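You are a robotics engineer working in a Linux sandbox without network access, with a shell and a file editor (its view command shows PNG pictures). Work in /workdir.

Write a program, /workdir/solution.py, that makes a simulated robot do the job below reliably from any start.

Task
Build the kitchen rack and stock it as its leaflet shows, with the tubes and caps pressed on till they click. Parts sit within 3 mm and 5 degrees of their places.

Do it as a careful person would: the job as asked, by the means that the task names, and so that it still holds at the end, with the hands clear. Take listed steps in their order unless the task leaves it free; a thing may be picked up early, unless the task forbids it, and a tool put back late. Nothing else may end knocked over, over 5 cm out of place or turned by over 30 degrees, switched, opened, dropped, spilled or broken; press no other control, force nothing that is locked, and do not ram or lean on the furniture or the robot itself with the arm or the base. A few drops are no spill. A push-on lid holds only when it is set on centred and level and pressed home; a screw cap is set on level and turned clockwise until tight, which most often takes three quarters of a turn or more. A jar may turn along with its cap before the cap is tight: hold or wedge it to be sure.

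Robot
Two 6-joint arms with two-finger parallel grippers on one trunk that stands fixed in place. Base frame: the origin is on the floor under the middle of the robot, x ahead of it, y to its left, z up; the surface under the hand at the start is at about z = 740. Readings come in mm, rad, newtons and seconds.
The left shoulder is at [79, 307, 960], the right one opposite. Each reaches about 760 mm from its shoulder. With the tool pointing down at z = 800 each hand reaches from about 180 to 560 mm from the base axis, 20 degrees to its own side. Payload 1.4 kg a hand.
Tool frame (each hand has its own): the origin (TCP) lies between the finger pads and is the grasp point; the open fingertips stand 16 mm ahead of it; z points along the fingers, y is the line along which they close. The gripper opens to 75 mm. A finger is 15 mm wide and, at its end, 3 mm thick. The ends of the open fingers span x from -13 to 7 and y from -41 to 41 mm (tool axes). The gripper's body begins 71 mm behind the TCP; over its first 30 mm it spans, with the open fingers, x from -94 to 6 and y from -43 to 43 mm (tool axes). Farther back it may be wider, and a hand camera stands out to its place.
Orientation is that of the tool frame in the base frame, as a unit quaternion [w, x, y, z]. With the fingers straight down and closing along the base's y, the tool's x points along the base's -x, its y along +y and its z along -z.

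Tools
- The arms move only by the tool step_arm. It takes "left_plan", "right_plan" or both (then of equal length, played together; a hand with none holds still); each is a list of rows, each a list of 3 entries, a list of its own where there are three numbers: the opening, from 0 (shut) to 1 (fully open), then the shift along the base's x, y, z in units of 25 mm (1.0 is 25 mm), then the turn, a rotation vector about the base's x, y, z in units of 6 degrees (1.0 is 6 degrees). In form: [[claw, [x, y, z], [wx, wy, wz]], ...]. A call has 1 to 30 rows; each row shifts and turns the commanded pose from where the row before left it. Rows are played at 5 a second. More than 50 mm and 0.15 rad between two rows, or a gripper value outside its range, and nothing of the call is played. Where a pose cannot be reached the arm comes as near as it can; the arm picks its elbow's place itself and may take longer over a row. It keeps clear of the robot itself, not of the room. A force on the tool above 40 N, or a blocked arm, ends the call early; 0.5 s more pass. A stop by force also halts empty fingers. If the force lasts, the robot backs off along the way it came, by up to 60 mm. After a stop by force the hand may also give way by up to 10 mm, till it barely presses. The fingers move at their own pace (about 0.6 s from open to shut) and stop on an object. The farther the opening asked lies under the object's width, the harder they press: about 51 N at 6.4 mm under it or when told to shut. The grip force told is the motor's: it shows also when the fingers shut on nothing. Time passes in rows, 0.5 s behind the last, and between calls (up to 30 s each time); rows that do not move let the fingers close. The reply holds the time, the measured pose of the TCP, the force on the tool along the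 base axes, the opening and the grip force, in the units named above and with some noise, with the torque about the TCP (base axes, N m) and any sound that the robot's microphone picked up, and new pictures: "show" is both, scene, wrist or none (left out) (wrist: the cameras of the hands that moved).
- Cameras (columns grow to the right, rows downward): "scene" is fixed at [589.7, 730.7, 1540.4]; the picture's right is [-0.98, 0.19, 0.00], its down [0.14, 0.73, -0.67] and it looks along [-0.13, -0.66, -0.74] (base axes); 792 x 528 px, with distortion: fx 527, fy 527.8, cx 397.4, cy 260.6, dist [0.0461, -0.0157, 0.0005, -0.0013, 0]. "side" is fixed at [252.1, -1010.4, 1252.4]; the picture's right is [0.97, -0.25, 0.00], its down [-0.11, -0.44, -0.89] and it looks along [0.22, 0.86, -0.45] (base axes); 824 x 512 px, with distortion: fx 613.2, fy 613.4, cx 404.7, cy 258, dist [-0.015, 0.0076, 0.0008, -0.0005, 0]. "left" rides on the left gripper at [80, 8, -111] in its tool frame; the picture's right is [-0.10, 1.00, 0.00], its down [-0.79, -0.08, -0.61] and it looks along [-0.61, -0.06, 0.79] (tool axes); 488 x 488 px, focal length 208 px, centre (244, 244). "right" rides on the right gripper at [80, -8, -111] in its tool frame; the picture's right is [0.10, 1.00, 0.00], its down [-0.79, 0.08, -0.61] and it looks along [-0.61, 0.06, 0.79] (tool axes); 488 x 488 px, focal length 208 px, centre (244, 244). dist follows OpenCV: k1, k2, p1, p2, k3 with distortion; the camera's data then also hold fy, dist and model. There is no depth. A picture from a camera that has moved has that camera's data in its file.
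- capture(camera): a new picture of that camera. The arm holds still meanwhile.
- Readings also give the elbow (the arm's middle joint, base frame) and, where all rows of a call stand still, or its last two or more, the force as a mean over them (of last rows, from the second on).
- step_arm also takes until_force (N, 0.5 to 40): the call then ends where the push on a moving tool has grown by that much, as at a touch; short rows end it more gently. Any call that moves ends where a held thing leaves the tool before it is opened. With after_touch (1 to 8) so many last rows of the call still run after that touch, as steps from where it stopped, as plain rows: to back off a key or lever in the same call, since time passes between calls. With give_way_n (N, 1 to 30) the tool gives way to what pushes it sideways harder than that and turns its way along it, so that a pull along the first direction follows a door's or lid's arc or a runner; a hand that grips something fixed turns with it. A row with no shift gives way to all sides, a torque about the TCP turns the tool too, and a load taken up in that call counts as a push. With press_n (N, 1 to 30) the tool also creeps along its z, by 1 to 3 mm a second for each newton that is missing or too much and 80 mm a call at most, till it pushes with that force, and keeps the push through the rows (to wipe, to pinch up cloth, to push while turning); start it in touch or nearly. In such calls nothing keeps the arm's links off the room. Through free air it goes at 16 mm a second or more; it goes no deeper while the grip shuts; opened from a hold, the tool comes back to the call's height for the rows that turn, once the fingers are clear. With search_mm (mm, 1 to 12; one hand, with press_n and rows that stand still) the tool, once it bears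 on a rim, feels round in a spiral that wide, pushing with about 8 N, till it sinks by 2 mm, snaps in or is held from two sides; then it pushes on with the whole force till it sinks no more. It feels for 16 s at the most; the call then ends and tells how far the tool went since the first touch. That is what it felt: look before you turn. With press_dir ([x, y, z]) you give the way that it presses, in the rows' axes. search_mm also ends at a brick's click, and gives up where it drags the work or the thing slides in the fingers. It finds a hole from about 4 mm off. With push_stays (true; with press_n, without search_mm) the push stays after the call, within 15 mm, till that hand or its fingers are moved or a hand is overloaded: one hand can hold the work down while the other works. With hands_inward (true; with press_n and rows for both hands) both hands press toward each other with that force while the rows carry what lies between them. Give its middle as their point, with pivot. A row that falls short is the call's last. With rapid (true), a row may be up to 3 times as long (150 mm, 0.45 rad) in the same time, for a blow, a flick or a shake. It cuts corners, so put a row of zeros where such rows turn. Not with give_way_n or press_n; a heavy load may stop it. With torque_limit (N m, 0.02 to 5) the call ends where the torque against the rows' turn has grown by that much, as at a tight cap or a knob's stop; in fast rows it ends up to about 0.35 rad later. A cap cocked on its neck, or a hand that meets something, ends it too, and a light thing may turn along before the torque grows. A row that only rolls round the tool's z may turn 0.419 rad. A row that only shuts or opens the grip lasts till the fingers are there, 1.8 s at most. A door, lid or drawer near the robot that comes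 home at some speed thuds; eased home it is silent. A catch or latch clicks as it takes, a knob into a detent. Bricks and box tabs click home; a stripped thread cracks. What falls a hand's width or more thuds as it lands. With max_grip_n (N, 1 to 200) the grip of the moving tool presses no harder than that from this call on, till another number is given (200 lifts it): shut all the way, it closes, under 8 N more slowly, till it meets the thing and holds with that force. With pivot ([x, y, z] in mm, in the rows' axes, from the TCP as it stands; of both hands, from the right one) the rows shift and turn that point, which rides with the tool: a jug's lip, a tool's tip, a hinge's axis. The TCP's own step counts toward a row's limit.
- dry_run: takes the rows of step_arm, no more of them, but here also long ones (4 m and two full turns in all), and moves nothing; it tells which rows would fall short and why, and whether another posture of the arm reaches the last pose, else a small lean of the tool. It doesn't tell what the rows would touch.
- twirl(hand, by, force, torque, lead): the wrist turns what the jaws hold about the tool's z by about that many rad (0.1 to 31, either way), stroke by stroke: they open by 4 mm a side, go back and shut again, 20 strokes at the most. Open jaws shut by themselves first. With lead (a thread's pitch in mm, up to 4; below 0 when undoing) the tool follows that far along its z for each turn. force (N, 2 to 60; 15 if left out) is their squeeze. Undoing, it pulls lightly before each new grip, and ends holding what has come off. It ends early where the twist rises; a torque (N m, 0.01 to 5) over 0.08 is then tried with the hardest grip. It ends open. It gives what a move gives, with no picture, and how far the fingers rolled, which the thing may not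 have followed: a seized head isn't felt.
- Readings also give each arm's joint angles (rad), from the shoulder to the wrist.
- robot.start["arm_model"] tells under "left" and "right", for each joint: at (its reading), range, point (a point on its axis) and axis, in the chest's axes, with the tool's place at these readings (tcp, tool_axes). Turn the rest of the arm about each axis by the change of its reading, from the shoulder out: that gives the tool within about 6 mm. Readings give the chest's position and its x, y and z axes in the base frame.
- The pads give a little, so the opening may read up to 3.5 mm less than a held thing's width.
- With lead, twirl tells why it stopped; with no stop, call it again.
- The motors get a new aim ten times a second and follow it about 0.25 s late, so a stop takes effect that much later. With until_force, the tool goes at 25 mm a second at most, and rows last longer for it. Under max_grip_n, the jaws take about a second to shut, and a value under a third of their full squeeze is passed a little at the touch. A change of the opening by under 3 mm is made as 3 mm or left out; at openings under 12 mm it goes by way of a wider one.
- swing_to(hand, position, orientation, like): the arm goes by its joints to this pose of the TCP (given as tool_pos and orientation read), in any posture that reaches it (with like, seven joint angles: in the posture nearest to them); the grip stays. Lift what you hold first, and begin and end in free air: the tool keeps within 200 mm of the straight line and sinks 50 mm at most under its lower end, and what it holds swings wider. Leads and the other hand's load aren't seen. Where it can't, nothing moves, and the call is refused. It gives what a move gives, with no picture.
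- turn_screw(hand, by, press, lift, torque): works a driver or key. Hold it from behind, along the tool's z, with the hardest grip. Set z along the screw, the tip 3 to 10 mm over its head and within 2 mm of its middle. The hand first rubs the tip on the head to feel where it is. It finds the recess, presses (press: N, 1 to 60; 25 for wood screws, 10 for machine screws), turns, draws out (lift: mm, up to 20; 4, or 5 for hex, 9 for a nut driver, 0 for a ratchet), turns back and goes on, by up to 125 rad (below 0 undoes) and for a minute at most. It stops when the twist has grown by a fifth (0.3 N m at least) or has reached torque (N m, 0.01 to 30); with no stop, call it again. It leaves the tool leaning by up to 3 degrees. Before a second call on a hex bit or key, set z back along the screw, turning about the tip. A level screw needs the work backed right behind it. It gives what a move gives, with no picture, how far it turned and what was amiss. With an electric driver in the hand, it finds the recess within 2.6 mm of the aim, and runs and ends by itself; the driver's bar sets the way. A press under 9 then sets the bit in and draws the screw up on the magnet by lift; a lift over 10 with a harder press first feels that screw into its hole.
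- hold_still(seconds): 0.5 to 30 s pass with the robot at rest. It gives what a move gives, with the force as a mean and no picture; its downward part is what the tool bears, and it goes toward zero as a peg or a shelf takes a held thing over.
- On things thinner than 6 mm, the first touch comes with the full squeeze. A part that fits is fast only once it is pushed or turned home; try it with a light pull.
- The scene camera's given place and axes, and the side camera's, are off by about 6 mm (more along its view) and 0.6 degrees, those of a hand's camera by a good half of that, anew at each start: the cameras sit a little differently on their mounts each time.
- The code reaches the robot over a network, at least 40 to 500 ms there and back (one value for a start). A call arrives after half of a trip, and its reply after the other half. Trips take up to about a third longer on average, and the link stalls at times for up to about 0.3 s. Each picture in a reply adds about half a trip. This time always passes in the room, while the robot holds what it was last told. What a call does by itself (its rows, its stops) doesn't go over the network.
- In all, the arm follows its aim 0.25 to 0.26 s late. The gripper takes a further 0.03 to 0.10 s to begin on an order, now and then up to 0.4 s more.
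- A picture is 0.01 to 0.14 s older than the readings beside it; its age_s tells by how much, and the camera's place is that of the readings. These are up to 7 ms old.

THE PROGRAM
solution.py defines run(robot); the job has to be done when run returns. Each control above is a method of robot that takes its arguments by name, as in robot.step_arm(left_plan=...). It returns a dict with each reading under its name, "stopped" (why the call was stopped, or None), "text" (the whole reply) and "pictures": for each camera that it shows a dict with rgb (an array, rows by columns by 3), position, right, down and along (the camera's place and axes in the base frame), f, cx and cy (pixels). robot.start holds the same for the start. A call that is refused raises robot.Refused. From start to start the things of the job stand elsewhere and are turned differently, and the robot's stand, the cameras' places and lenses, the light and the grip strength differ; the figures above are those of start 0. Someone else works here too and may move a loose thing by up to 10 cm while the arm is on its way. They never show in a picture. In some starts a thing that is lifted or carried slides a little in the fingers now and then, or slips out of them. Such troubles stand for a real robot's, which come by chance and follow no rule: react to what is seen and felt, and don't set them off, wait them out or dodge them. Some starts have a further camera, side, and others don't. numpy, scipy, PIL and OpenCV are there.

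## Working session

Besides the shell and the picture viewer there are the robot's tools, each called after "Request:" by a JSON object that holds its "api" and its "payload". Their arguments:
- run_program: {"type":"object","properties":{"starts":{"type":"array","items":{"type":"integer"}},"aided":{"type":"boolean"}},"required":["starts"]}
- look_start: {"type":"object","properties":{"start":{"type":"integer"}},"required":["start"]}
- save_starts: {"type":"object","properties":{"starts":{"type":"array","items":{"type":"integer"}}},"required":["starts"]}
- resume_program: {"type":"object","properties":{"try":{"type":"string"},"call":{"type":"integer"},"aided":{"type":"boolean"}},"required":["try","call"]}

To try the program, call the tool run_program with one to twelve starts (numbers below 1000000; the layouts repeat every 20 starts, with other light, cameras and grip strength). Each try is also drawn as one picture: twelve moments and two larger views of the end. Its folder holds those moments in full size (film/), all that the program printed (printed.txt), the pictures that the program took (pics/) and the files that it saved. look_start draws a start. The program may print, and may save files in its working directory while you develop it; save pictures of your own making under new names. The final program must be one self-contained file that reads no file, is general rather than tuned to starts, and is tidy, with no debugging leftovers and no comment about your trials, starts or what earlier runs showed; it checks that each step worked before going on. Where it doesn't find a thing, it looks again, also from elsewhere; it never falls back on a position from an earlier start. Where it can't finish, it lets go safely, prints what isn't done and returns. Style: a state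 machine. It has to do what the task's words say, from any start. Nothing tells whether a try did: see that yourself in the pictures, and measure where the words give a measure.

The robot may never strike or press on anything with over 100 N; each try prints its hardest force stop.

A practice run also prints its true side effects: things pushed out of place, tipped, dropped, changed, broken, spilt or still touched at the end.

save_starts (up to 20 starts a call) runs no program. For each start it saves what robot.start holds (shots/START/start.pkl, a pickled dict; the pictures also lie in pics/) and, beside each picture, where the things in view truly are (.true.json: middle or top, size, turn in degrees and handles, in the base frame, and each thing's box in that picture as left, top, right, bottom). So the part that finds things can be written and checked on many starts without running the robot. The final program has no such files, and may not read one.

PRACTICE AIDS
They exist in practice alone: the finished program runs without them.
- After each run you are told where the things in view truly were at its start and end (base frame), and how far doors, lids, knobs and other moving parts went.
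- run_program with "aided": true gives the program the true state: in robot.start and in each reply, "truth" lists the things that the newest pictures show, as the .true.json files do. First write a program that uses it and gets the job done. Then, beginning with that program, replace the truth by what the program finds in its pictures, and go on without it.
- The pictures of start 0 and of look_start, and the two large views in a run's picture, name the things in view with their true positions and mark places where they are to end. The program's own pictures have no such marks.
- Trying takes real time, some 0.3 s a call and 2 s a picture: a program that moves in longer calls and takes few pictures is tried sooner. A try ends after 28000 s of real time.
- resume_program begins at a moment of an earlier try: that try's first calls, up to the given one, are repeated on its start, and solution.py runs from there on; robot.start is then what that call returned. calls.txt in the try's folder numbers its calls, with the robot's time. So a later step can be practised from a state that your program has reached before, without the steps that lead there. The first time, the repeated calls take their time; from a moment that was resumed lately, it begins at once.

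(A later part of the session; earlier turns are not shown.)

```bash
cd /workdir; ls; ls runs; wc -l src/* dev/*; cat src/p1_geometry.py src/p2_shapes.py
```

```text
dev
pics
runs
shots
solution.py
src
start0
002_start7
003_start0
004_start0
005_start0
005_start1
005_start2
006_start0
007_start1
008_start1
009_start1
010_start1
011_start9
    145 src/p1_geometry.py
    239 src/p2_shapes.py
    278 src/p3_vision.py
     94 src/p4_arm.py
     90 src/p5_space.py
     95 src/p6_cell.py
    115 src/p7_plan.py
      9 src/p8_skills.py
      0 dev/__pycache__
     20 dev/ba0.py
     12 dev/cal0.py
     52 dev/cal1.py
     53 dev/cal2.py
     25 dev/col0.py
     18 dev/core.py
     44 dev/ekf0.py
     13 dev/fing.py
     51 dev/fing2.py
    115 dev/fit0.py
     55 dev/kin.py
     80 dev/lab.py
     17 dev/mont.py
     47 dev/mot.py
     14 dev/plan0.py
     21 dev/reach0.py
      9 dev/reach1.py
     27 dev/tri.py
     13 dev/truth.py
     17 dev/v0.py
   1768 total
"""Builds the kitchen rack and stocks it as its leaflet shows.

The arms are soft and their readings are off, so every step is guided by the hand
cameras: known outlines are fitted to the pictures, and one Kalman filter keeps the
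errors of both arms and the places of all parts. Units are mm, rad and newtons.
"""
import itertools

import cv2
import numpy as np
from scipy.sparse.csgraph import dijkstra
from scipy.spatial import ConvexHull, cKDTree
from scipy.spatial.transform import Rotation

# ---------------------------------------------------------------- geometry

X, Y, Z = np.eye(3)
DEG = np.pi / 180
TABLE_Z = 740.0


def norm(v):
    return np.linalg.norm(v, axis=-1)


def unit(v):
    return v / (norm(v)[..., None] + 1e-12)


def frame(R=np.eye(3), p=(0, 0, 0)):
    """Pose matrices from rotations and places; both may be stacks."""
    R, p = np.asarray(R, float), np.asarray(p, float)
    T = np.zeros(np.broadcast_shapes(R.shape[:-2], p.shape[:-1]) + (4, 4))
    T[..., :3, :3], T[..., :3, 3], T[..., 3, 3] = R, p, 1
    return T


def shift(x=0.0, y=0.0, z=0.0):
    return frame(p=np.stack(np.broadcast_arrays(x, y, z), -1))


def spin(axis, angle):
    """Turn about the x, y or z axis (0, 1, 2)."""
    angle = np.asarray(angle, float)
    T = np.zeros(angle.shape + (4, 4))
    i, j = (axis + 1) % 3, (axis + 2) % 3
    T[..., i, i] = T[..., j, j] = np.cos(angle)
    T[..., j, i], T[..., i, j] = np.sin(angle), -np.sin(angle)
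    T[..., axis, axis] = T[..., 3, 3] = 1
    return T


def inverse(T):
    R = np.swapaxes(T[..., :3, :3], -1, -2)
    return frame(R, -(R @ T[..., :3, 3:])[..., 0])


def apply(T, points):
    return points @ np.swapaxes(T[..., :3, :3], -1, -2) + T[..., None, :3, 3]


def moved(T, by):
    """The pose shifted along the world's axes."""
    return frame(T[..., :3, :3], T[..., :3, 3] + by)


def nudge(twist):
    """Pose of a small shift and turn, given as six numbers."""
    return frame(Rotation.from_rotvec(twist[..., 3:]).as_matrix(), twist[..., :3])


def twist_of(T):
    return np.concatenate([T[..., :3, 3], Rotation.from_matrix(T[..., :3, :3]).as_rotvec()], -1)


def adjoint(T):
    """Takes a twist in T's own axes to the axes that T is given in."""
    R, p = T[:3, :3], T[:3, 3]
    return np.block([[R, np.cross(p, R.T).T], [np.zeros((3, 3)), R]])


def heading(v):
    return np.arctan2(v[..., 1], v[..., 0])


def angle_between(a, b):
    return np.arccos(np.clip((unit(a) * unit(b)).sum(-1), -1, 1))


def blend(A, B, n):
    """n poses from just after A up to B, with the origin on a straight line."""
    u = np.arange(1, n + 1)[:, None] / n
    turn = Rotation.from_matrix(B[:3, :3] @ A[:3, :3].T).as_rotvec()
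    return frame(Rotation.from_rotvec(u * turn).as_matrix() @ A[:3, :3], A[:3, 3] + u * (B - A)[:3, 3])


# ---------------------------------------------------------------- arm kinematics

JOINT_LOW = np.array([-2.583, -1.536, 0.035, -1.536, 0.035, -2.059])
JOINT_HIGH = np.array([3.019, 2.059, 3.054, 1.536, 3.107, 2.059])
UPPER_ARM, FOREARM, WRIST_DROP = 264.0, (245.0, 60.0), 74.0
FINGERS_DOWN = frame(np.diag([-1.0, 1, -1]))
WRIST_TO_TOOL = FINGERS_DOWN @ shift(44, 0, 166.3)


def link_frames(side, q):
    """Frames behind each of the six joints, then the tool's; side is 1 for left, -1 for right."""
    q = np.moveaxis(np.asarray(q, float), -1, 0)
    steps = (shift(60, 300 * side, 960) @ spin(2, -side * q[0]),
             shift(20) @ spin(1, q[1]),
             shift(z=UPPER_ARM) @ spin(1, q[2] - np.pi / 2),
             shift(FOREARM[0], 0, FOREARM[1]) @ spin(1, q[3] - np.pi / 2),
             shift(z=-WRIST_DROP) @ spin(0, side * (q[4] - np.pi / 2)),
             spin(2, side * q[5]),
             WRIST_TO_TOOL)
    return list(itertools.accumulate(steps, np.matmul))


def joints_for(side, tool):
    """Joint angles for tool poses, and the slack (mm) left to full stretch or to a joint's end."""
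    wrist = tool @ inverse(WRIST_TO_TOOL)
    w = wrist[..., :3, 3] - (60, 300 * side, 960)
    swing = heading(w)
    M = spin(2, -swing) @ wrist
    pitch = np.arctan2(M[..., 0, 2], M[..., 2, 2])
    lean = np.arcsin(np.clip(-M[..., 1, 2], -1, 1))
    roll = np.arctan2(M[..., 1, 0], M[..., 1, 1])
    r = np.hypot(w[..., 0], w[..., 1]) - 20 + WRIST_DROP * np.sin(pitch)
    z = w[..., 2] + WRIST_DROP * np.cos(pitch)
    a, b, span = UPPER_ARM, np.hypot(*FOREARM), np.hypot(r, z)
    d = np.clip(span, 30, a + b - 1e-6)
    rise = np.arctan2(z, r)
    upper = np.pi / 2 - rise - np.arccos((a * a + d * d - b * b) / (2 * a * d))
    fore = np.arctan2(FOREARM[1], FOREARM[0]) - rise + np.arccos((b * b + d * d - a * a) / (2 * b * d))
    q = np.stack([-side * swing, upper, fore - upper + np.pi / 2, pitch - fore + np.pi / 2,
                  side * lean + np.pi / 2, side * roll], -1)
    room = np.minimum(q - JOINT_LOW, JOINT_HIGH - q).min(-1)
    return q, np.minimum(a + b - span, 200 * room)


def aimed(azimuth, tilt, roll=0.0):
    """Tool turned from straight down: leaning by tilt toward azimuth, then about its closing normal."""
    return spin(2, azimuth) @ spin(0, roll) @ spin(1, -np.asarray(tilt, float)) @ FINGERS_DOWN


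# ---------------------------------------------------------------- shapes

TRAY_HALF, TRAY_CORNER, TRAY_WALL, TRAY_FLOOR, TRAY_RIM = (115.0, 75.0), 14.0, 2.0, 4.0, 18.0
PEGS = np.array([[97.0, 57, 0], [-97, 57, 0], [-97, -57, 0], [97, -57, 0]])
PEG_RADIUS, PEG_TOP, COLLAR_RADIUS = 7.6, 32.0, 12.0
BASE_PADS, SHELF_FEET = 3.0, 12.0
TUBE_RADIUS, TUBE_BORE = 11.0, 8.0
CAP_RADIUS, CAP_HEIGHT = 12.0, 21.0
BOX_LENGTH, BOX_WIDTH = 180.0, 56.0
FULL_OPENING, FINGERTIP = 75.0, 16.0

# Colours are log(R/G) and log(B/G) less those of the table, each with its spread.
GREEN = [(-0.58, 0.08, 0.24, 0.16)]
BEIGE = [(-0.13, 0.14, 0.06, 0.07)]
ORANGE = [(0.50, -0.60, 0.17, 0.30)]
STEEL = [(-0.17, 0.27, 0.09, 0.14)]
BLUE = [(-0.65, 0.65, 0.30, 0.22), (-0.16, 0.25, 0.08, 0.10)]
PINK = [(0.22, 0.34, 0.14, 0.13), (0.60, 0.40, 0.30, 0.20)]
YELLOW = [(0.04, -0.90, 0.12, 0.35), (0.22, -0.30, 0.12, 0.16)]


class Hull:
    """A convex piece of a solid."""

    def __init__(self, points):
        self.points = np.asarray(points, float)
        self.planes = np.unique(ConvexHull(self.points).equations.round(5), axis=0)
        self.middle = (self.points.min(0) + self.points.max(0)) / 2
        self.radius = norm(self.points - self.middle).max()


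def block(xs, ys, zs):
    return Hull(list(itertools.product(xs, ys, zs)))


def around(n):
    a = (np.arange(n) + 0.5) * 2 * np.pi / n
    return np.c_[np.cos(a), np.sin(a), np.zeros(n)]


def column(at, profile, n=16):
    """Upright round piece; profile lists (height, radius)."""
    return Hull(np.vstack([at + around(n) * r * 1.01 + Z * z for z, r in profile]))


def line(a, b, n):
    """Samples on an edge: their places, and the half step to the next one."""
    a, b = np.asarray(a, float), np.asarray(b, float)
    return a + (np.arange(n)[:, None] + 0.5) / n * (b - a), np.tile((b - a) / n / 2, (n, 1))


def ring(at, radius, n):
    return at + around(n) * radius, np.cross(Z, around(n)) * radius * np.pi / n * 0.6


def rounded_outline(inset):
    """Corner arcs of the tray's outline, in order, as (points, outward normals)."""
    normals = around(16)
    centres = np.sign(normals) * (TRAY_HALF[0] - TRAY_CORNER, TRAY_HALF[1] - TRAY_CORNER, 0)
    return centres + normals * (TRAY_CORNER - inset), normals


def tray_loop(inset, z):
    points, normals = rounded_outline(inset)
    a, b = TRAY_HALF[0] - inset, TRAY_HALF[1] - inset
    u, v = TRAY_HALF[0] - TRAY_CORNER, TRAY_HALF[1] - TRAY_CORNER
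    return ([(points + Z * z, np.cross(Z, normals) * 1.5)]
            + [line((-u, s * b, z), (u, s * b, z), 24) for s in (1, -1)]
            + [line((s * a, -v, z), (s * a, v, z), 15) for s in (1, -1)])


def outside(a, b):
    return np.hypot(np.maximum(a, 0), np.maximum(b, 0)) + np.minimum(np.maximum(a, b), 0)


def lattice(xs, ys, zs, radius=0.0):
    return [(*p, radius) for p in itertools.product(xs, ys, zs)]


class Shape:
    """A solid with the edges by which it is known in a picture.

    Outlines count only where something else lies behind them, creases wherever they show.
    Flanks are upright cones (place, z0, r0, z1, r1, samples) whose edges depend on the eye.
    For keeping clear, a shape is also given as blocks (x, y, half x, half y, corner radius,
    bottom, top; mirrored in x and y) and as a cloud of balls (x, y, z, radius).
    """

    def __init__(self, hulls, colours, outlines=(), creases=(), flanks=(), blocks=(), balls=()):
        self.hulls, self.colours, self.flanks = hulls, np.array(colours), flanks
        self.outlines, self.creases = list(outlines), list(creases)
        self.blocks, self.balls = blocks, np.array(balls, float)
        self.corners = np.vstack([h.points for h in hulls])
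        self.low, self.high = self.corners.min(0), self.corners.max(0)
        self.radius = norm(self.corners).max()

    def distance(self, points):
        """From points in the shape's axes to its blocks."""
        x, y, z = np.abs(points[..., 0]), np.abs(points[..., 1]), points[..., 2]
        nearest = np.inf
        for cx, cy, hx, hy, r, bottom, top in self.blocks:
            flat = outside(np.abs(x - cx) - hx + r, np.abs(y - cy) - hy + r) - r
            nearest = np.minimum(nearest, outside(flat, np.maximum(bottom - z, z - top)))
        return nearest

    def edges(self, eye):
        parts = list(self.outlines)
        for at, z0, r0, z1, r1, n in self.flanks:
            to_eye = (eye - at)[:2]
            half = np.arccos(np.clip((r0 + (r1 - r0) * (eye[2] - z0) / (z1 - z0)) / norm(to_eye), -1, 1))
            for a in heading(to_eye) + half, heading(to_eye) - half:
                out = np.array([np.cos(a), np.sin(a), 0])
                parts.append(line(at + out * r0 + Z * z0, at + out * r1 + Z * z1, n))
        count = sum(len(p[0]) for p in parts)
        points, steps = map(np.vstack, zip(*parts, *self.creases))
        return points, steps, np.arange(len(points)) >= count

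    def depth(self, eye, rays):
        """How far unit rays from the eye run before they meet the solid."""
        nearest = np.full(len(rays), np.inf)
        for hull in self.hulls:
            to_hull = hull.middle - eye
            close = np.flatnonzero(to_hull @ to_hull - np.maximum(rays @ to_hull, 0) ** 2 < hull.radius ** 2)
            if len(close):
                slope = rays[close] @ hull.planes[:, :3].T + 1e-12
                t = -(hull.planes[:, :3] @ eye + hull.planes[:, 3]) / slope
                enter = np.where(slope < 0, t, -np.inf).max(1)
                hit = (enter < np.where(slope > 0, t, np.inf).min(1)) & (enter > 0)
                nearest[close] = np.minimum(nearest[close], np.where(hit, enter, np.inf))
        return nearest


def tray_shape(colours, feet):
    """Base or shelf; the origin is the middle of its underside."""
    outer, inner, under = (rounded_outline(i)[0] for i in (-0.25, TRAY_WALL, 1.5))
    hulls = [Hull(np.vstack([under, outer + Z * 2.5, outer + Z * TRAY_FLOOR]))]
    for i in range(1, 17, 2):
        for piece in [(i + k) % 16 for k in (0, 1)], [(i + k) % 16 for k in (1, 2)]:
            wall = np.vstack([outer[piece], inner[piece]])
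            hulls.append(Hull(np.vstack([wall + Z * 2.5, wall + Z * TRAY_RIM])))
    outlines = tray_loop(0, TRAY_RIM) + tray_loop(TRAY_WALL, TRAY_RIM) + tray_loop(1, 1)
    creases, flanks = [], []
    for at in PEGS:
        peg = [(TRAY_RIM, PEG_RADIUS), (PEG_TOP - 3.5, PEG_RADIUS), (PEG_TOP, 5.5)]
        hulls += [column(at, [(TRAY_FLOOR, COLLAR_RADIUS), (TRAY_RIM, COLLAR_RADIUS)]), column(at, peg)]
        creases += [ring(at + Z * TRAY_RIM, COLLAR_RADIUS, 16), ring(at + Z * PEG_TOP, 5.5, 10)]
        corner = np.sign(at) * (TRAY_HALF[0] - TRAY_CORNER, TRAY_HALF[1] - TRAY_CORNER, 0)
        flanks += [(at, TRAY_FLOOR, COLLAR_RADIUS, TRAY_RIM, COLLAR_RADIUS, 3), (at, *peg[0], *peg[1], 4),
                   (at, *peg[1], *peg[2], 1), (corner, 3, TRAY_CORNER, TRAY_RIM - 1, TRAY_CORNER, 3)]
        if feet > BASE_PADS:
            foot = [(0, PEG_RADIUS), (3.5 - feet, PEG_RADIUS), (-feet, 5.5)]
            hulls.append(column(at, foot))
            flanks.append((at, *foot[0], *foot[1], 3))
            outlines.append(ring(at - Z * feet, 5.5, 10))
    (a, b), (px, py, _), w = TRAY_HALF, PEGS[0], TRAY_WALL / 2
    blocks = [(0, 0, a, b, TRAY_CORNER, 0, TRAY_FLOOR), (a - w, 0, w, b - 6, 0, 0, TRAY_RIM), (0, b - w, a - 6, w, 0, 0, TRAY_RIM),
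              (px, py, *[COLLAR_RADIUS] * 3, 0, TRAY_RIM), (px, py, *[PEG_RADIUS] * 3, -feet, PEG_TOP)]
    balls = (lattice(np.linspace(9 - a, a - 9, 13), (9 - b, b - 9), [9], 9) + lattice((9 - a, a - 9), np.linspace(-50, 50, 7), [9], 9)
             + lattice(np.linspace(-84, 84, 8), np.linspace(-44, 44, 5), [9], 9) + lattice((-px, px), (-py, py), (7 - feet, 25), 7))
    return Shape(hulls, colours, outlines, creases, flanks, blocks, balls)


def tube_shape(length):
    """The origin is the tube's middle, z its axis."""
    origin, ends = np.zeros(3), (-length / 2, length / 2)
    profile = [(z, TUBE_RADIUS) for z in ends]
    return Shape([column(origin, profile)], STEEL, [ring(Z * z, TUBE_RADIUS, 20) for z in ends],
                 [ring(Z * z, TUBE_BORE, 14) for z in ends], [(origin, *profile[0], *profile[1], 16)],
                 [(0, 0, *[TUBE_RADIUS] * 3, *ends)], lattice([0], [0], np.linspace(ends[0] + 9, ends[1] - 9, 7), TUBE_RADIUS))


def cap_shape():
    """The origin is the middle of the cap's mouth."""
    origin, profile = np.zeros(3), [(0, CAP_RADIUS), (CAP_HEIGHT, CAP_RADIUS)]
    return Shape([column(origin, profile)], GREEN, [ring(Z * z, r, 24) for z, r in profile], [],
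                 [(origin, *profile[0], *profile[1], 6)], [(0, 0, *[CAP_RADIUS] * 3, 0, CAP_HEIGHT)],
                 [(0, 0, CAP_HEIGHT / 2, CAP_RADIUS)])


def box_shape(height, colours):
    """The origin is the middle of the box's bottom."""
    a, b = BOX_LENGTH / 2, BOX_WIDTH / 2
    hull = block((-a, a), (-b, b), (0, height))
    edges = [line(p, q, int(norm(q - p) / 12) + 6)
             for p, q in itertools.combinations(hull.points, 2) if np.count_nonzero(p - q) == 1]
    balls = lattice(np.linspace(3 - a, a - 3, 13), np.linspace(3 - b, b - 3, 4), (3, height - 3), 3)
    return Shape([hull], colours, [], edges, [], [(0, 0, a, b, 0, 0, height)], balls)


# A finger in tool axes, y from its pad: (z, x of its back, x of its front, thickness).
FINGER = [(16, -4.7, 7, 2.8), (2, -17.1, 7, 5.4), (-6, -22.2, 7, 6.6), (-20, -31.4, 7, 11.4), (-35, -48, 7, 18),
          (-50, -94, 7, 30), (-71, -94, 7, 30)]
HAND_BODY = [block((-94, 6), (-43, 43), (-90, -71)), block((-94, 7), (-43, 43), (-71, -58)),
             column(np.array([-44.0, 0, 0]), [(-90, 30), (-200, 30)], 8)]


def hand_shape(opening):
    """The gripper at an opening, in tool axes."""
    hulls, outlines = list(HAND_BODY), []
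    for s in (1, -1):
        levels = [np.array([(x, s * (opening / 2 + y), z) for x in (back, front) for y in (0.3, thick)])
                  for z, back, front, thick in FINGER]
        hulls += [Hull(np.vstack(pair)) for pair in zip(levels, levels[1:])]
        outlines += [line(a[3], b[3], n) for a, b, n in zip(levels, levels[1:], (7, 4, 8, 8))]
        outlines += [line(a[0], b[0], n) for a, b, n in zip(levels, levels[1:], (7, 4, 8))]
        outlines += [line(levels[0][2], levels[0][k], 2) for k in (0, 3)]
    return Shape(hulls, STEEL, outlines)


def finger_balls():
    """Balls that fill one finger, y from its pad."""
    z, back, front, thick = np.array(FINGER[::-1]).T
    balls = []
    for at in (14.6, 10, 5, 0, -7, -15, -25, -38, -59):
        r = min(np.interp(at, z, thick) / 2, 13)
        x0, x1 = np.interp(at, z, back) + r, 7 - r
        balls += lattice(np.linspace(x0, x1, int((x1 - x0) / (2.5 * r + 5)) + 2), [r + 0.3 + 3 * (at < -50)], [at], r)
    return np.array(balls)


FINGER_BALLS = finger_balls()
PALM_BALLS = np.array(lattice(np.linspace(-82, -6, 4), (-31, 0, 31), [-76], 13) + lattice([-44], [0], (-108, -138, -168), 31)
                      + lattice((0, 20, 40, 60), [0], [-121], 9))
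CAMERA_BALL = np.array([88.0, 8, -121, 16])
FOREARM_BALLS = np.array(lattice(np.linspace(0, FOREARM[0], 6), [0], [FOREARM[1]], 42))
WRIST_BALLS = np.array([[40.0, 0, -30, 28], [62, 0, -WRIST_DROP, 38]])


def hand_balls(side, opening):
    """Balls that fill the hand, in tool axes: the fingers' come first."""
    finger = FINGER_BALLS + (0, opening / 2, 0, 0)
    return np.vstack([finger, finger * (1, -1, 1, 1), PALM_BALLS, CAMERA_BALL * (1, side, 1, 1)])


SHAPES = {"base": tray_shape(GREEN, BASE_PADS), "beige shelf": tray_shape(BEIGE, SHELF_FEET),
          "orange shelf": tray_shape(ORANGE, SHELF_FEET), "long tube": tube_shape(85), "short tube": tube_shape(60),
          "cap": cap_shape(), "blue box": box_shape(50, BLUE), "pink box": box_shape(36, PINK), "yellow box": box_shape(40, YELLOW)}

wc: dev/__pycache__: Is a directory
```

```bash
cd /workdir; cat src/p3_vision.py src/p4_arm.py
```

```text
# ---------------------------------------------------------------- belief and pictures

class Belief:
    """One Gaussian over the errors of the arms, the cameras and the parts' places."""

    def __init__(self):
        self.x, self.P = np.zeros(0), np.zeros((0, 0))
        self.things = []

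    def add(self, spread, mean=0.0):
        at = slice(len(self.x), len(self.x) + len(spread))
        self.x = np.r_[self.x, np.zeros(len(spread)) + mean]
        self.P = np.pad(self.P, (0, len(spread)))
        self.forget(at, spread)
        return at

    def forget(self, at, spread):
        self.P[at], self.P[:, at] = 0, 0
        self.P[at, at] = np.diag(np.square(spread))

    def loosen(self, at, spread):
        self.P[at, at] += np.diag(np.square(spread))

    def columns(self, at, block):
        J = np.zeros((6, len(self.x)))
        J[:, at] = block
        return J

    def update(self, G, step, information):
        """Takes in a fit that moved the twist G x by step and added this information on it."""
        PG = self.P @ G.T
        S = G @ PG
        self.x += PG @ np.linalg.solve(S + 1e-12 * np.eye(6), step)
        self.P -= PG @ np.linalg.solve(information @ S + np.eye(6), information) @ PG.T
        self.P = (self.P + self.P.T) / 2
        for thing in self.things:
            thing.local = thing.local @ nudge(self.x[thing.at])
            self.x[thing.at] = 0


def spread(across, up, tilt, turn):
    """Doubt in a pose: mm across and along its z, degrees of tilt and of turn about its z."""
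    return np.array([across, across, up, tilt * DEG, tilt * DEG, turn * DEG])


class Thing:
    """Anything with a pose, given in the world or in a parent (a hand or another thing)."""

    def __init__(self, belief, kind, shape, pose, doubt, parent=None):
        self.belief, self.kind, self.shape = belief, kind, shape
        self.local, self.parent, self.at = pose, parent, belief.add(doubt)
        belief.things.append(self)

    @property
    def pose(self):
        return self.local if self.parent is None else self.parent.pose @ self.local

    @property
    def place(self):
        return self.pose[:3, 3]

    def jacobian(self):
        J = self.belief.columns(self.at, adjoint(self.pose))
        return J if self.parent is None else J + self.parent.jacobian()

    def put(self, local, doubt, parent=None):
        self.local, self.parent = local, parent
        self.belief.forget(self.at, doubt)

    def loosen(self, doubt, axes=np.eye(4)):
        """Adds doubt, which is given along axes that have this pose on the thing."""
        root = adjoint(axes) * doubt
        self.belief.P[self.at, self.at] += root @ root.T


class Picture:
    """A camera's picture, with its colours measured against the table's."""

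    def __init__(self, data, camera, table_colour=None):
        self.camera, self.data = camera, data
        self.rgb = data["rgb"].astype(np.float32)
        self.size = np.array(self.rgb.shape[1::-1])
        self.focal = np.array([data["f"], data.get("fy", data["f"])])
        self.centre = np.array([data["cx"], data["cy"]]) - 0.5
        self.bend = data.get("dist", np.zeros(5))
        soft = cv2.GaussianBlur(self.rgb, (0, 0), 1.0)
        self.noise = 1.0 + 2.0 * np.median(np.abs(self.rgb - soft)[::3, ::3])
        self.light = soft.mean(2) + 2
        self.colour = np.log(soft[..., [0, 2]] + 2) - np.log(soft[..., 1:2] + 2)
        self.table_colour = self.find_table_colour(table_colour)
        self.colour -= self.table_colour

    def find_table_colour(self, earlier):
        grid = np.mgrid[240:800:12, -520:580:12, TABLE_Z:TABLE_Z + 1].reshape(3, -1).T
        uv, seen = self.pixels(apply(inverse(self.camera.pose), grid))
        colours = self.colour[uv[seen, 1].astype(int), uv[seen, 0].astype(int)]
        expected, width = ((0.16, -0.27), (0.13, 0.17)) if earlier is None else (earlier, (0.08, 0.12))
        wooden = colours[(np.abs(colours - expected) < width).all(1)]
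        found = np.median(wooden, 0) if len(wooden) > 100 else np.array(expected)
        return np.float32(found if earlier is None else (found + 2 * earlier) / 3)

    def project(self, points):
        """Pixels of points given in the camera's axes."""
        u = points[..., :2] / np.maximum(points[..., 2:], 1)
        if np.any(self.bend):
            k1, k2, p1, p2 = self.bend[:4]
            r2 = np.minimum((u * u).sum(-1, keepdims=True), 2)
            u = u * (1 + k1 * r2 + k2 * r2 * r2 + 2 * (u @ (p2, p1))[..., None]) + r2 * (p2, p1)
        return u * self.focal + self.centre

    def pixels(self, points, border=3):
        uv = self.project(points)
        return uv, (points[..., 2] > 15) & (uv > border).all(-1) & (uv < self.size - 1 - border).all(-1)

    def likeness(self, colours, window=(slice(None), slice(None))):
        """From 0 to 1, how well each pixel has one of these colours."""
        off = [(self.colour[window] - np.float32(c[:2])) / np.float32(c[2:]) for c in colours]
        return np.exp(-0.5 * np.min([(o * o).sum(-1) for o in off], 0))

    def sample(self, image, uv):
        flat = uv.reshape(len(uv), -1, 2).astype(np.float32)
        values = cv2.remap(image, flat, None, cv2.INTER_LINEAR, borderMode=cv2.BORDER_REPLICATE)
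        return values.reshape(uv.shape[:-1] + image.shape[2:])


class Outline:
    """The edges of a shape that a picture should show, with the shape at a pose in the camera's axes."""

    def __init__(self, picture, shape, pose, screens):
        self.picture, self.shape = picture, shape
        eye = inverse(pose)[:3, 3]
        points, steps, crease = shape.edges(eye)
        seen = picture.pixels(apply(pose, points), 4)[1]
        points, steps, crease = points[seen], steps[seen], crease[seen]
        at = apply(pose, points)
        along = picture.project(apply(pose, points + steps)) - picture.project(at)
        normal = unit(along)[:, ::-1] * (1, -1)
        aside = np.c_[normal, np.zeros(len(at))] * at[:, 2:] / picture.focal[0]
        far = norm(at)
        own = shape.depth(eye, unit(np.vstack([at + 0.9 * aside, at - 0.9 * aside])) @ pose[:3, :3]).reshape(2, -1)
        wide = unit(np.vstack([at + 2.5 * aside, at - 2.5 * aside]))
        other = np.full(len(wide), np.inf)
        for screen, screen_pose in screens:
            other = np.minimum(other, screen.depth(inverse(screen_pose)[:3, 3], wide @ screen_pose[:3, :3]))
        free = (own.max(0) > far - 2.5) & (other.reshape(2, -1).min(0) > far - 3)
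        stands_out = (own.max(0) > far + 7) & (own.min(0) < far + 7)
        keep = free & (stands_out | crease) & (norm(along) > 0.15)
        normal[own[0] < own[1]] *= -1
        self.points, self.normal = points[keep], normal[keep]
        self.border = np.isinf(own.max(0))[keep]
        self.half = np.clip(norm(along), 0.7, 3.0)[keep]
        self.weight = np.where(self.border, 1.0, 0.35) * np.clip(norm(along)[keep], 0.3, 1.5) / 1.5

    def pixels(self, pose):
        return self.picture.project(apply(pose, self.points))

    def slopes(self, pose):
        """How each sample's pixel moves with a twist in the shape's axes."""
        step = np.array([0.05] * 3 + [0.0005] * 3)
        return np.moveaxis((self.pixels(pose @ nudge(np.diag(step))) - self.pixels(pose)) / step[:, None, None], 0, -1)

    def scorer(self, pose, blur, reach):
        """A function that rates many poses near this one by how well the edges meet the picture."""
        picture, uv = self.picture, self.pixels(pose)
        low = np.clip(uv.min(0) - reach, 0, picture.size - 8).astype(int)
        high = np.clip(uv.max(0) + reach, low + 8, picture.size).astype(int)
        window = (slice(low[1], high[1]), slice(low[0], high[0]))
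        layers = np.dstack([picture.likeness(self.shape.colours, window), picture.colour[window] * 5,
                            np.log(picture.light[window]) * 2]).astype(np.float32)
        layers = cv2.GaussianBlur(layers, (0, 0), blur)
        gy, gx = (g * np.float32(2.5 * np.hypot(blur, 1)) for g in np.gradient(layers, axis=(0, 1)))
        tensor = np.dstack([(a[..., 1:] * b[..., 1:]).sum(2) for a, b in ((gx, gx), (gx, gy), (gy, gy))])
        tensor /= tensor[..., :1] + tensor[..., 2:] + 0.4
        field = np.pad(np.dstack([gx[..., 0], gy[..., 0], tensor]), ((1, 1), (1, 1), (0, 0)))
        pick = np.unique(np.linspace(0, len(uv) - 1, 160).astype(int))
        (nx, ny), border = self.normal[pick].T, self.border[pick]
        mix = np.c_[-nx * border, -ny * border, nx * nx - 0.3, 2 * nx * ny, ny * ny - 0.3]
        mix = np.float32(mix * self.weight[pick, None] / self.weight[pick].sum())

        def score(poses):
            at = np.clip(picture.project(apply(poses, self.points[pick])) - low + 1.5, 0, high - low + 1).astype(int)
            return np.einsum("hsk,sk->h", field[at[..., 1], at[..., 0]], mix)
        return score

    def find_edges(self, pose, reach):
        """Offsets along each normal at which the picture has an edge, and how sure each one is."""
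        picture, uv = self.picture, self.pixels(pose)
        s = np.arange(-reach - 3.5, reach + 3.6, 0.5)
        along = self.normal[:, ::-1] * (1, -1) * self.half[:, None]
        grid = uv[:, None, None] + s[:, None, None] * self.normal[:, None, None]
        profile = picture.sample(picture.rgb, grid + np.linspace(-1, 1, 5)[:, None] * along[:, None, None]).mean(2)
        inner, outer = profile[:, 3:-6] + profile[:, 4:-5], profile[:, 5:-4] + profile[:, 6:-3]
        inner, outer = (inner + profile[:, 2:-7]) / 3, (outer + profile[:, 7:-2]) / 3
        level = norm(profile).mean(1, keepdims=True) + 5
        hue = norm(np.cross(inner, outer)) / level
        shade = np.abs(norm(outer) - norm(inner))
        strength = np.hypot(hue, shade * np.where(self.border, 0.2, 0.5)[:, None])
        before, here, after = strength[:, :-2], strength[:, 1:-1], strength[:, 2:]
        offset = s[5:-6] + 0.25 + 0.25 * np.clip((before - after) / np.minimum(before - 2 * here + after, -1e-6), -1, 1)
        floor = 0.012 * level + 0.25 * picture.noise
        sure = ((here >= before) & (here > after)) * here ** 2 / (here ** 2 + floor ** 2)
        sure *= np.minimum(here / (strength.max(1, keepdims=True) + 1e-6) * 2, 1)
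        inside = np.log(profile[:, 1:-10] + 2)
        off = [(inside[..., [0, 2]] - inside[..., 1:2] - picture.table_colour - c[:2]) / c[2:] for c in self.shape.colours]
        alike = np.exp(-0.125 * np.min([(o * o).sum(-1) for o in off], 0))
        return offset, sure * np.where(self.border[:, None], 0.3 + 0.7 * alike, 1)


class Fit:
    """The pose of a thing that best explains one picture, given what was believed before."""

    def __init__(self, picture, thing, screens):
        self.thing, self.quality, self.count = thing, 0.0, 0
        to_camera = inverse(picture.camera.pose)
        screens = [(shape, to_camera @ pose) for shape, pose in screens]
        self.start = to_camera @ thing.pose
        self.G = adjoint(inverse(thing.pose)) @ (thing.jacobian() - picture.camera.jacobian())
        self.prior = self.G @ thing.belief.P @ self.G.T + np.diag(spread(0.05, 0.05, 0.02, 0.02) ** 2)
        self.step, self.surprise = np.zeros(6), 0.0
        for stage in (self.search, self.refine, self.refine):
            self.outline = Outline(picture, thing.shape, self.pose, screens)
            if self.outline.weight.sum() < 6:
                self.quality = self.count = 0.0
                return
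            stage()

    @property
    def pose(self):
        return self.start @ nudge(self.step)

    def search(self):
        """Narrows a cloud of guesses down to the best, from coarse to fine."""
        slopes = self.outline.slopes(self.start)
        doubt = np.sqrt(np.percentile(np.einsum("sik,kl,sil->s", slopes, self.prior, slopes), 80))
        if doubt < 1.0:
            return
        rng, root = np.random.default_rng(0), np.linalg.cholesky(self.prior)
        guesses = rng.normal(size=(int(np.clip(200 * doubt, 400, 2500)), 6)) * 1.3
        blur = np.clip(doubt / 3, 1.2, 4)
        for width in (0.45, 0.3, 0.2, 0.12, 0.08):
            score = self.outline.scorer(self.start, blur, 4 * doubt + 8)
            rating = score(self.start @ nudge(guesses @ root.T)) - 0.004 * (guesses ** 2).sum(1)
            best = guesses[np.argsort(-rating)[:20]]
            pairs = rng.integers(0, 20, (3, 350))
            fresh = best[pairs[0] // 2] + 0.6 * (best[pairs[1]] - best[pairs[2]])
            guesses = np.vstack([best, fresh + rng.normal(size=fresh.shape) * width * min(1, 3 / doubt)])
            blur = max(blur * 0.7, 0.8)
        self.step = root @ best[0]

    def refine(self):
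        outline = self.outline
        offset, sure = outline.find_edges(self.pose, 3)
        J = np.einsum("si,sik->sk", outline.normal, outline.slopes(self.pose))
        begin, stiffness = self.step.copy(), np.linalg.inv(self.prior)
        scale = min(1, 30 / outline.weight.sum()) / 0.4 ** 2
        for width in (1.5, 1.1, 0.8, 0.7, 0.6):
            miss = offset - (J @ (self.step - begin))[:, None]
            vote = sure * np.exp(-0.5 * (miss / width) ** 2)
            total = vote.sum(1)
            weight = scale * outline.weight * total / (total + 0.15)
            self.information = J.T @ (J * weight[:, None])
            pull = J.T @ (weight * (vote * miss).sum(1) / (total + 1e-9)) - stiffness @ self.step
            self.step = self.step + np.linalg.solve(self.information + stiffness, pull)
        self.met = (sure * (np.abs(miss) < 1.0)).max(1)
        self.quality = np.average(self.met, weights=outline.weight)
        self.count = outline.weight.sum()
        self.surprise = np.sqrt(self.step @ stiffness @ self.step)

    def accept(self):
        """Takes the fit in, allowing for errors that all its edges share."""
        shared = np.diag((spread(0.3, 0.3, 0.15, 0.15) * norm(self.start[:3, 3]) / 200) ** 2)
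        soften = np.linalg.inv(np.eye(6) + self.information @ shared)
        information = soften @ self.information
        stiffness = np.linalg.inv(self.prior)
        step = np.linalg.solve(stiffness + information, soften @ (stiffness + self.information) @ self.step)
        self.thing.belief.update(self.G, step, information)


# ---------------------------------------------------------------- arms

class Arm:
    """One arm: its readings, its command, and the model of how the true pose departs from them."""

    def __init__(self, belief, name, readings):
        self.belief, self.name, self.side = belief, name, 1 if name == "left" else -1
        self.offsets = belief.add(np.array([1, 1, 1, 2, 2, 2]) * DEG)
        self.waves = belief.add(np.full(12, 0.5 * DEG))
        self.backlash = belief.add(np.full(6, 0.08 * DEG), 0.08 * DEG)
        self.footing = belief.add(spread(6, 4, 0.7, 0.3))
        self.rest = belief.add(self.REST)
        self.q, self.lag, self.held, self.opening = None, np.zeros(6), None, -1
        self.fingers = Thing(belief, "fingers", None, frame(), spread(0.1, 0.1, 0.05, 0.05), self)
        self.read(readings)
        self.command, self.claw = self.reading, min(1.0, self.opening / FULL_OPENING)
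        right, along = np.array([-0.0977 * self.side, 0.9952, 0]), np.array([-0.61, -0.0597 * self.side, 0.7902])
        mount = frame(Rotation.from_matrix(np.c_[right, np.cross(along, right), along]).as_matrix(), (80.6, 8 * self.side, -110.6))
        self.camera = Thing(belief, name, None, mount, spread(2.5, 3.5, 0.4, 0.4), self)

    REST = spread(0.9, 0.9, 0.3, 0.3)

    def read(self, readings):
        w, x, y, z = readings[self.name + "_orientation"]
        self.reading = frame(Rotation.from_quat([x, y, z, w]).as_matrix(), readings[self.name + "_tool_pos"])
        self.force = np.array(readings.get(self.name + "_mean force", readings[self.name + "_ft_force"]), float)
        opening = readings[self.name + "_gripper_width"]
        if abs(opening - self.opening) > 0.25:
            self.opening, self.fingers.shape = opening, hand_shape(opening)
        q = joints_for(self.side, self.reading)[0]
        if self.q is not None and np.abs(q - self.q).max() > 0.0015:
            self.lag = np.clip(self.lag + (q - self.q) / (0.15 * DEG), -1, 1)
            keep = np.exp(-norm(q - self.q) / 0.8 - 0.04)
            belief = self.belief
            belief.x[self.rest] *= keep
            belief.P[self.rest] *= keep
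            belief.P[:, self.rest] *= keep
            belief.loosen(self.rest, self.REST * np.sqrt(1 - keep ** 2))
        self.q = q

    def joint_errors(self, q):
        x = self.belief.x
        return x[self.offsets] + x[self.waves][:6] * np.sin(q) + x[self.waves][6:] * np.cos(q) - x[self.backlash] * self.lag

    @property
    def foot(self):
        origin = shift(60, 300 * self.side, 920)
        return origin @ nudge(self.belief.x[self.footing]) @ inverse(origin)

    @property
    def links(self):
        return [self.foot @ T for T in link_frames(self.side, self.q + self.joint_errors(self.q))]

    @property
    def pose(self):
        """Where the tool truly is."""
        return self.tool_at(self.q)

    def tool_at(self, q):
        return self.foot @ link_frames(self.side, q + self.joint_errors(q))[-1] @ nudge(self.belief.x[self.rest])

    def jacobian(self):
        belief, signs = self.belief, (-self.side, 1, 1, 1, self.side, self.side)
        axes = np.array([s * adjoint(T)[:, 3 + k] for T, k, s in zip(self.links, (2, 1, 1, 1, 0, 2), signs)]).T
        J = belief.columns(self.offsets, axes)
        J[:, self.waves] = np.c_[axes * np.sin(self.q), axes * np.cos(self.q)]
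        J[:, self.backlash] = -axes * self.lag
        J[:, self.footing] = adjoint(shift(60, 300 * self.side, 920))
        J[:, self.rest] = adjoint(self.pose)
        return J

    def joints(self, tool):
        """Joint readings at which the tool truly has these poses, and the slack left there."""
        q, slack = joints_for(self.side, inverse(self.foot) @ tool @ inverse(nudge(self.belief.x[self.rest])))
        q = q - self.joint_errors(q - self.joint_errors(q))
        return q, np.minimum(slack, 200 * np.minimum(q - JOINT_LOW, JOINT_HIGH - q).min(-1))

    def reading_for(self, tool):
        return link_frames(self.side, self.joints(tool)[0])[-1]

    def balls(self, q, opening, load=None):
        """Places and radii of balls that fill the hand, the forearm and a load (shape, pose in the hand)."""
        hand = hand_balls(self.side, opening)
        if load is not None:
            hand = np.vstack([hand, np.c_[apply(load[1], load[0].balls[:, :3]), load[0].balls[:, 3]]])
        links = link_frames(self.side, q + self.joint_errors(q))
        places = [apply(self.tool_at(q), hand[:, :3]), apply(links[2], FOREARM_BALLS[:, :3]), apply(links[3], WRIST_BALLS[:, :3])]
        return np.concatenate(places, -2), np.r_[hand[:, 3], FOREARM_BALLS[:, 3], WRIST_BALLS[:, 3]]

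    @property
    def load(self):
        return None if self.held is None else (self.held.shape, self.held.local)
```

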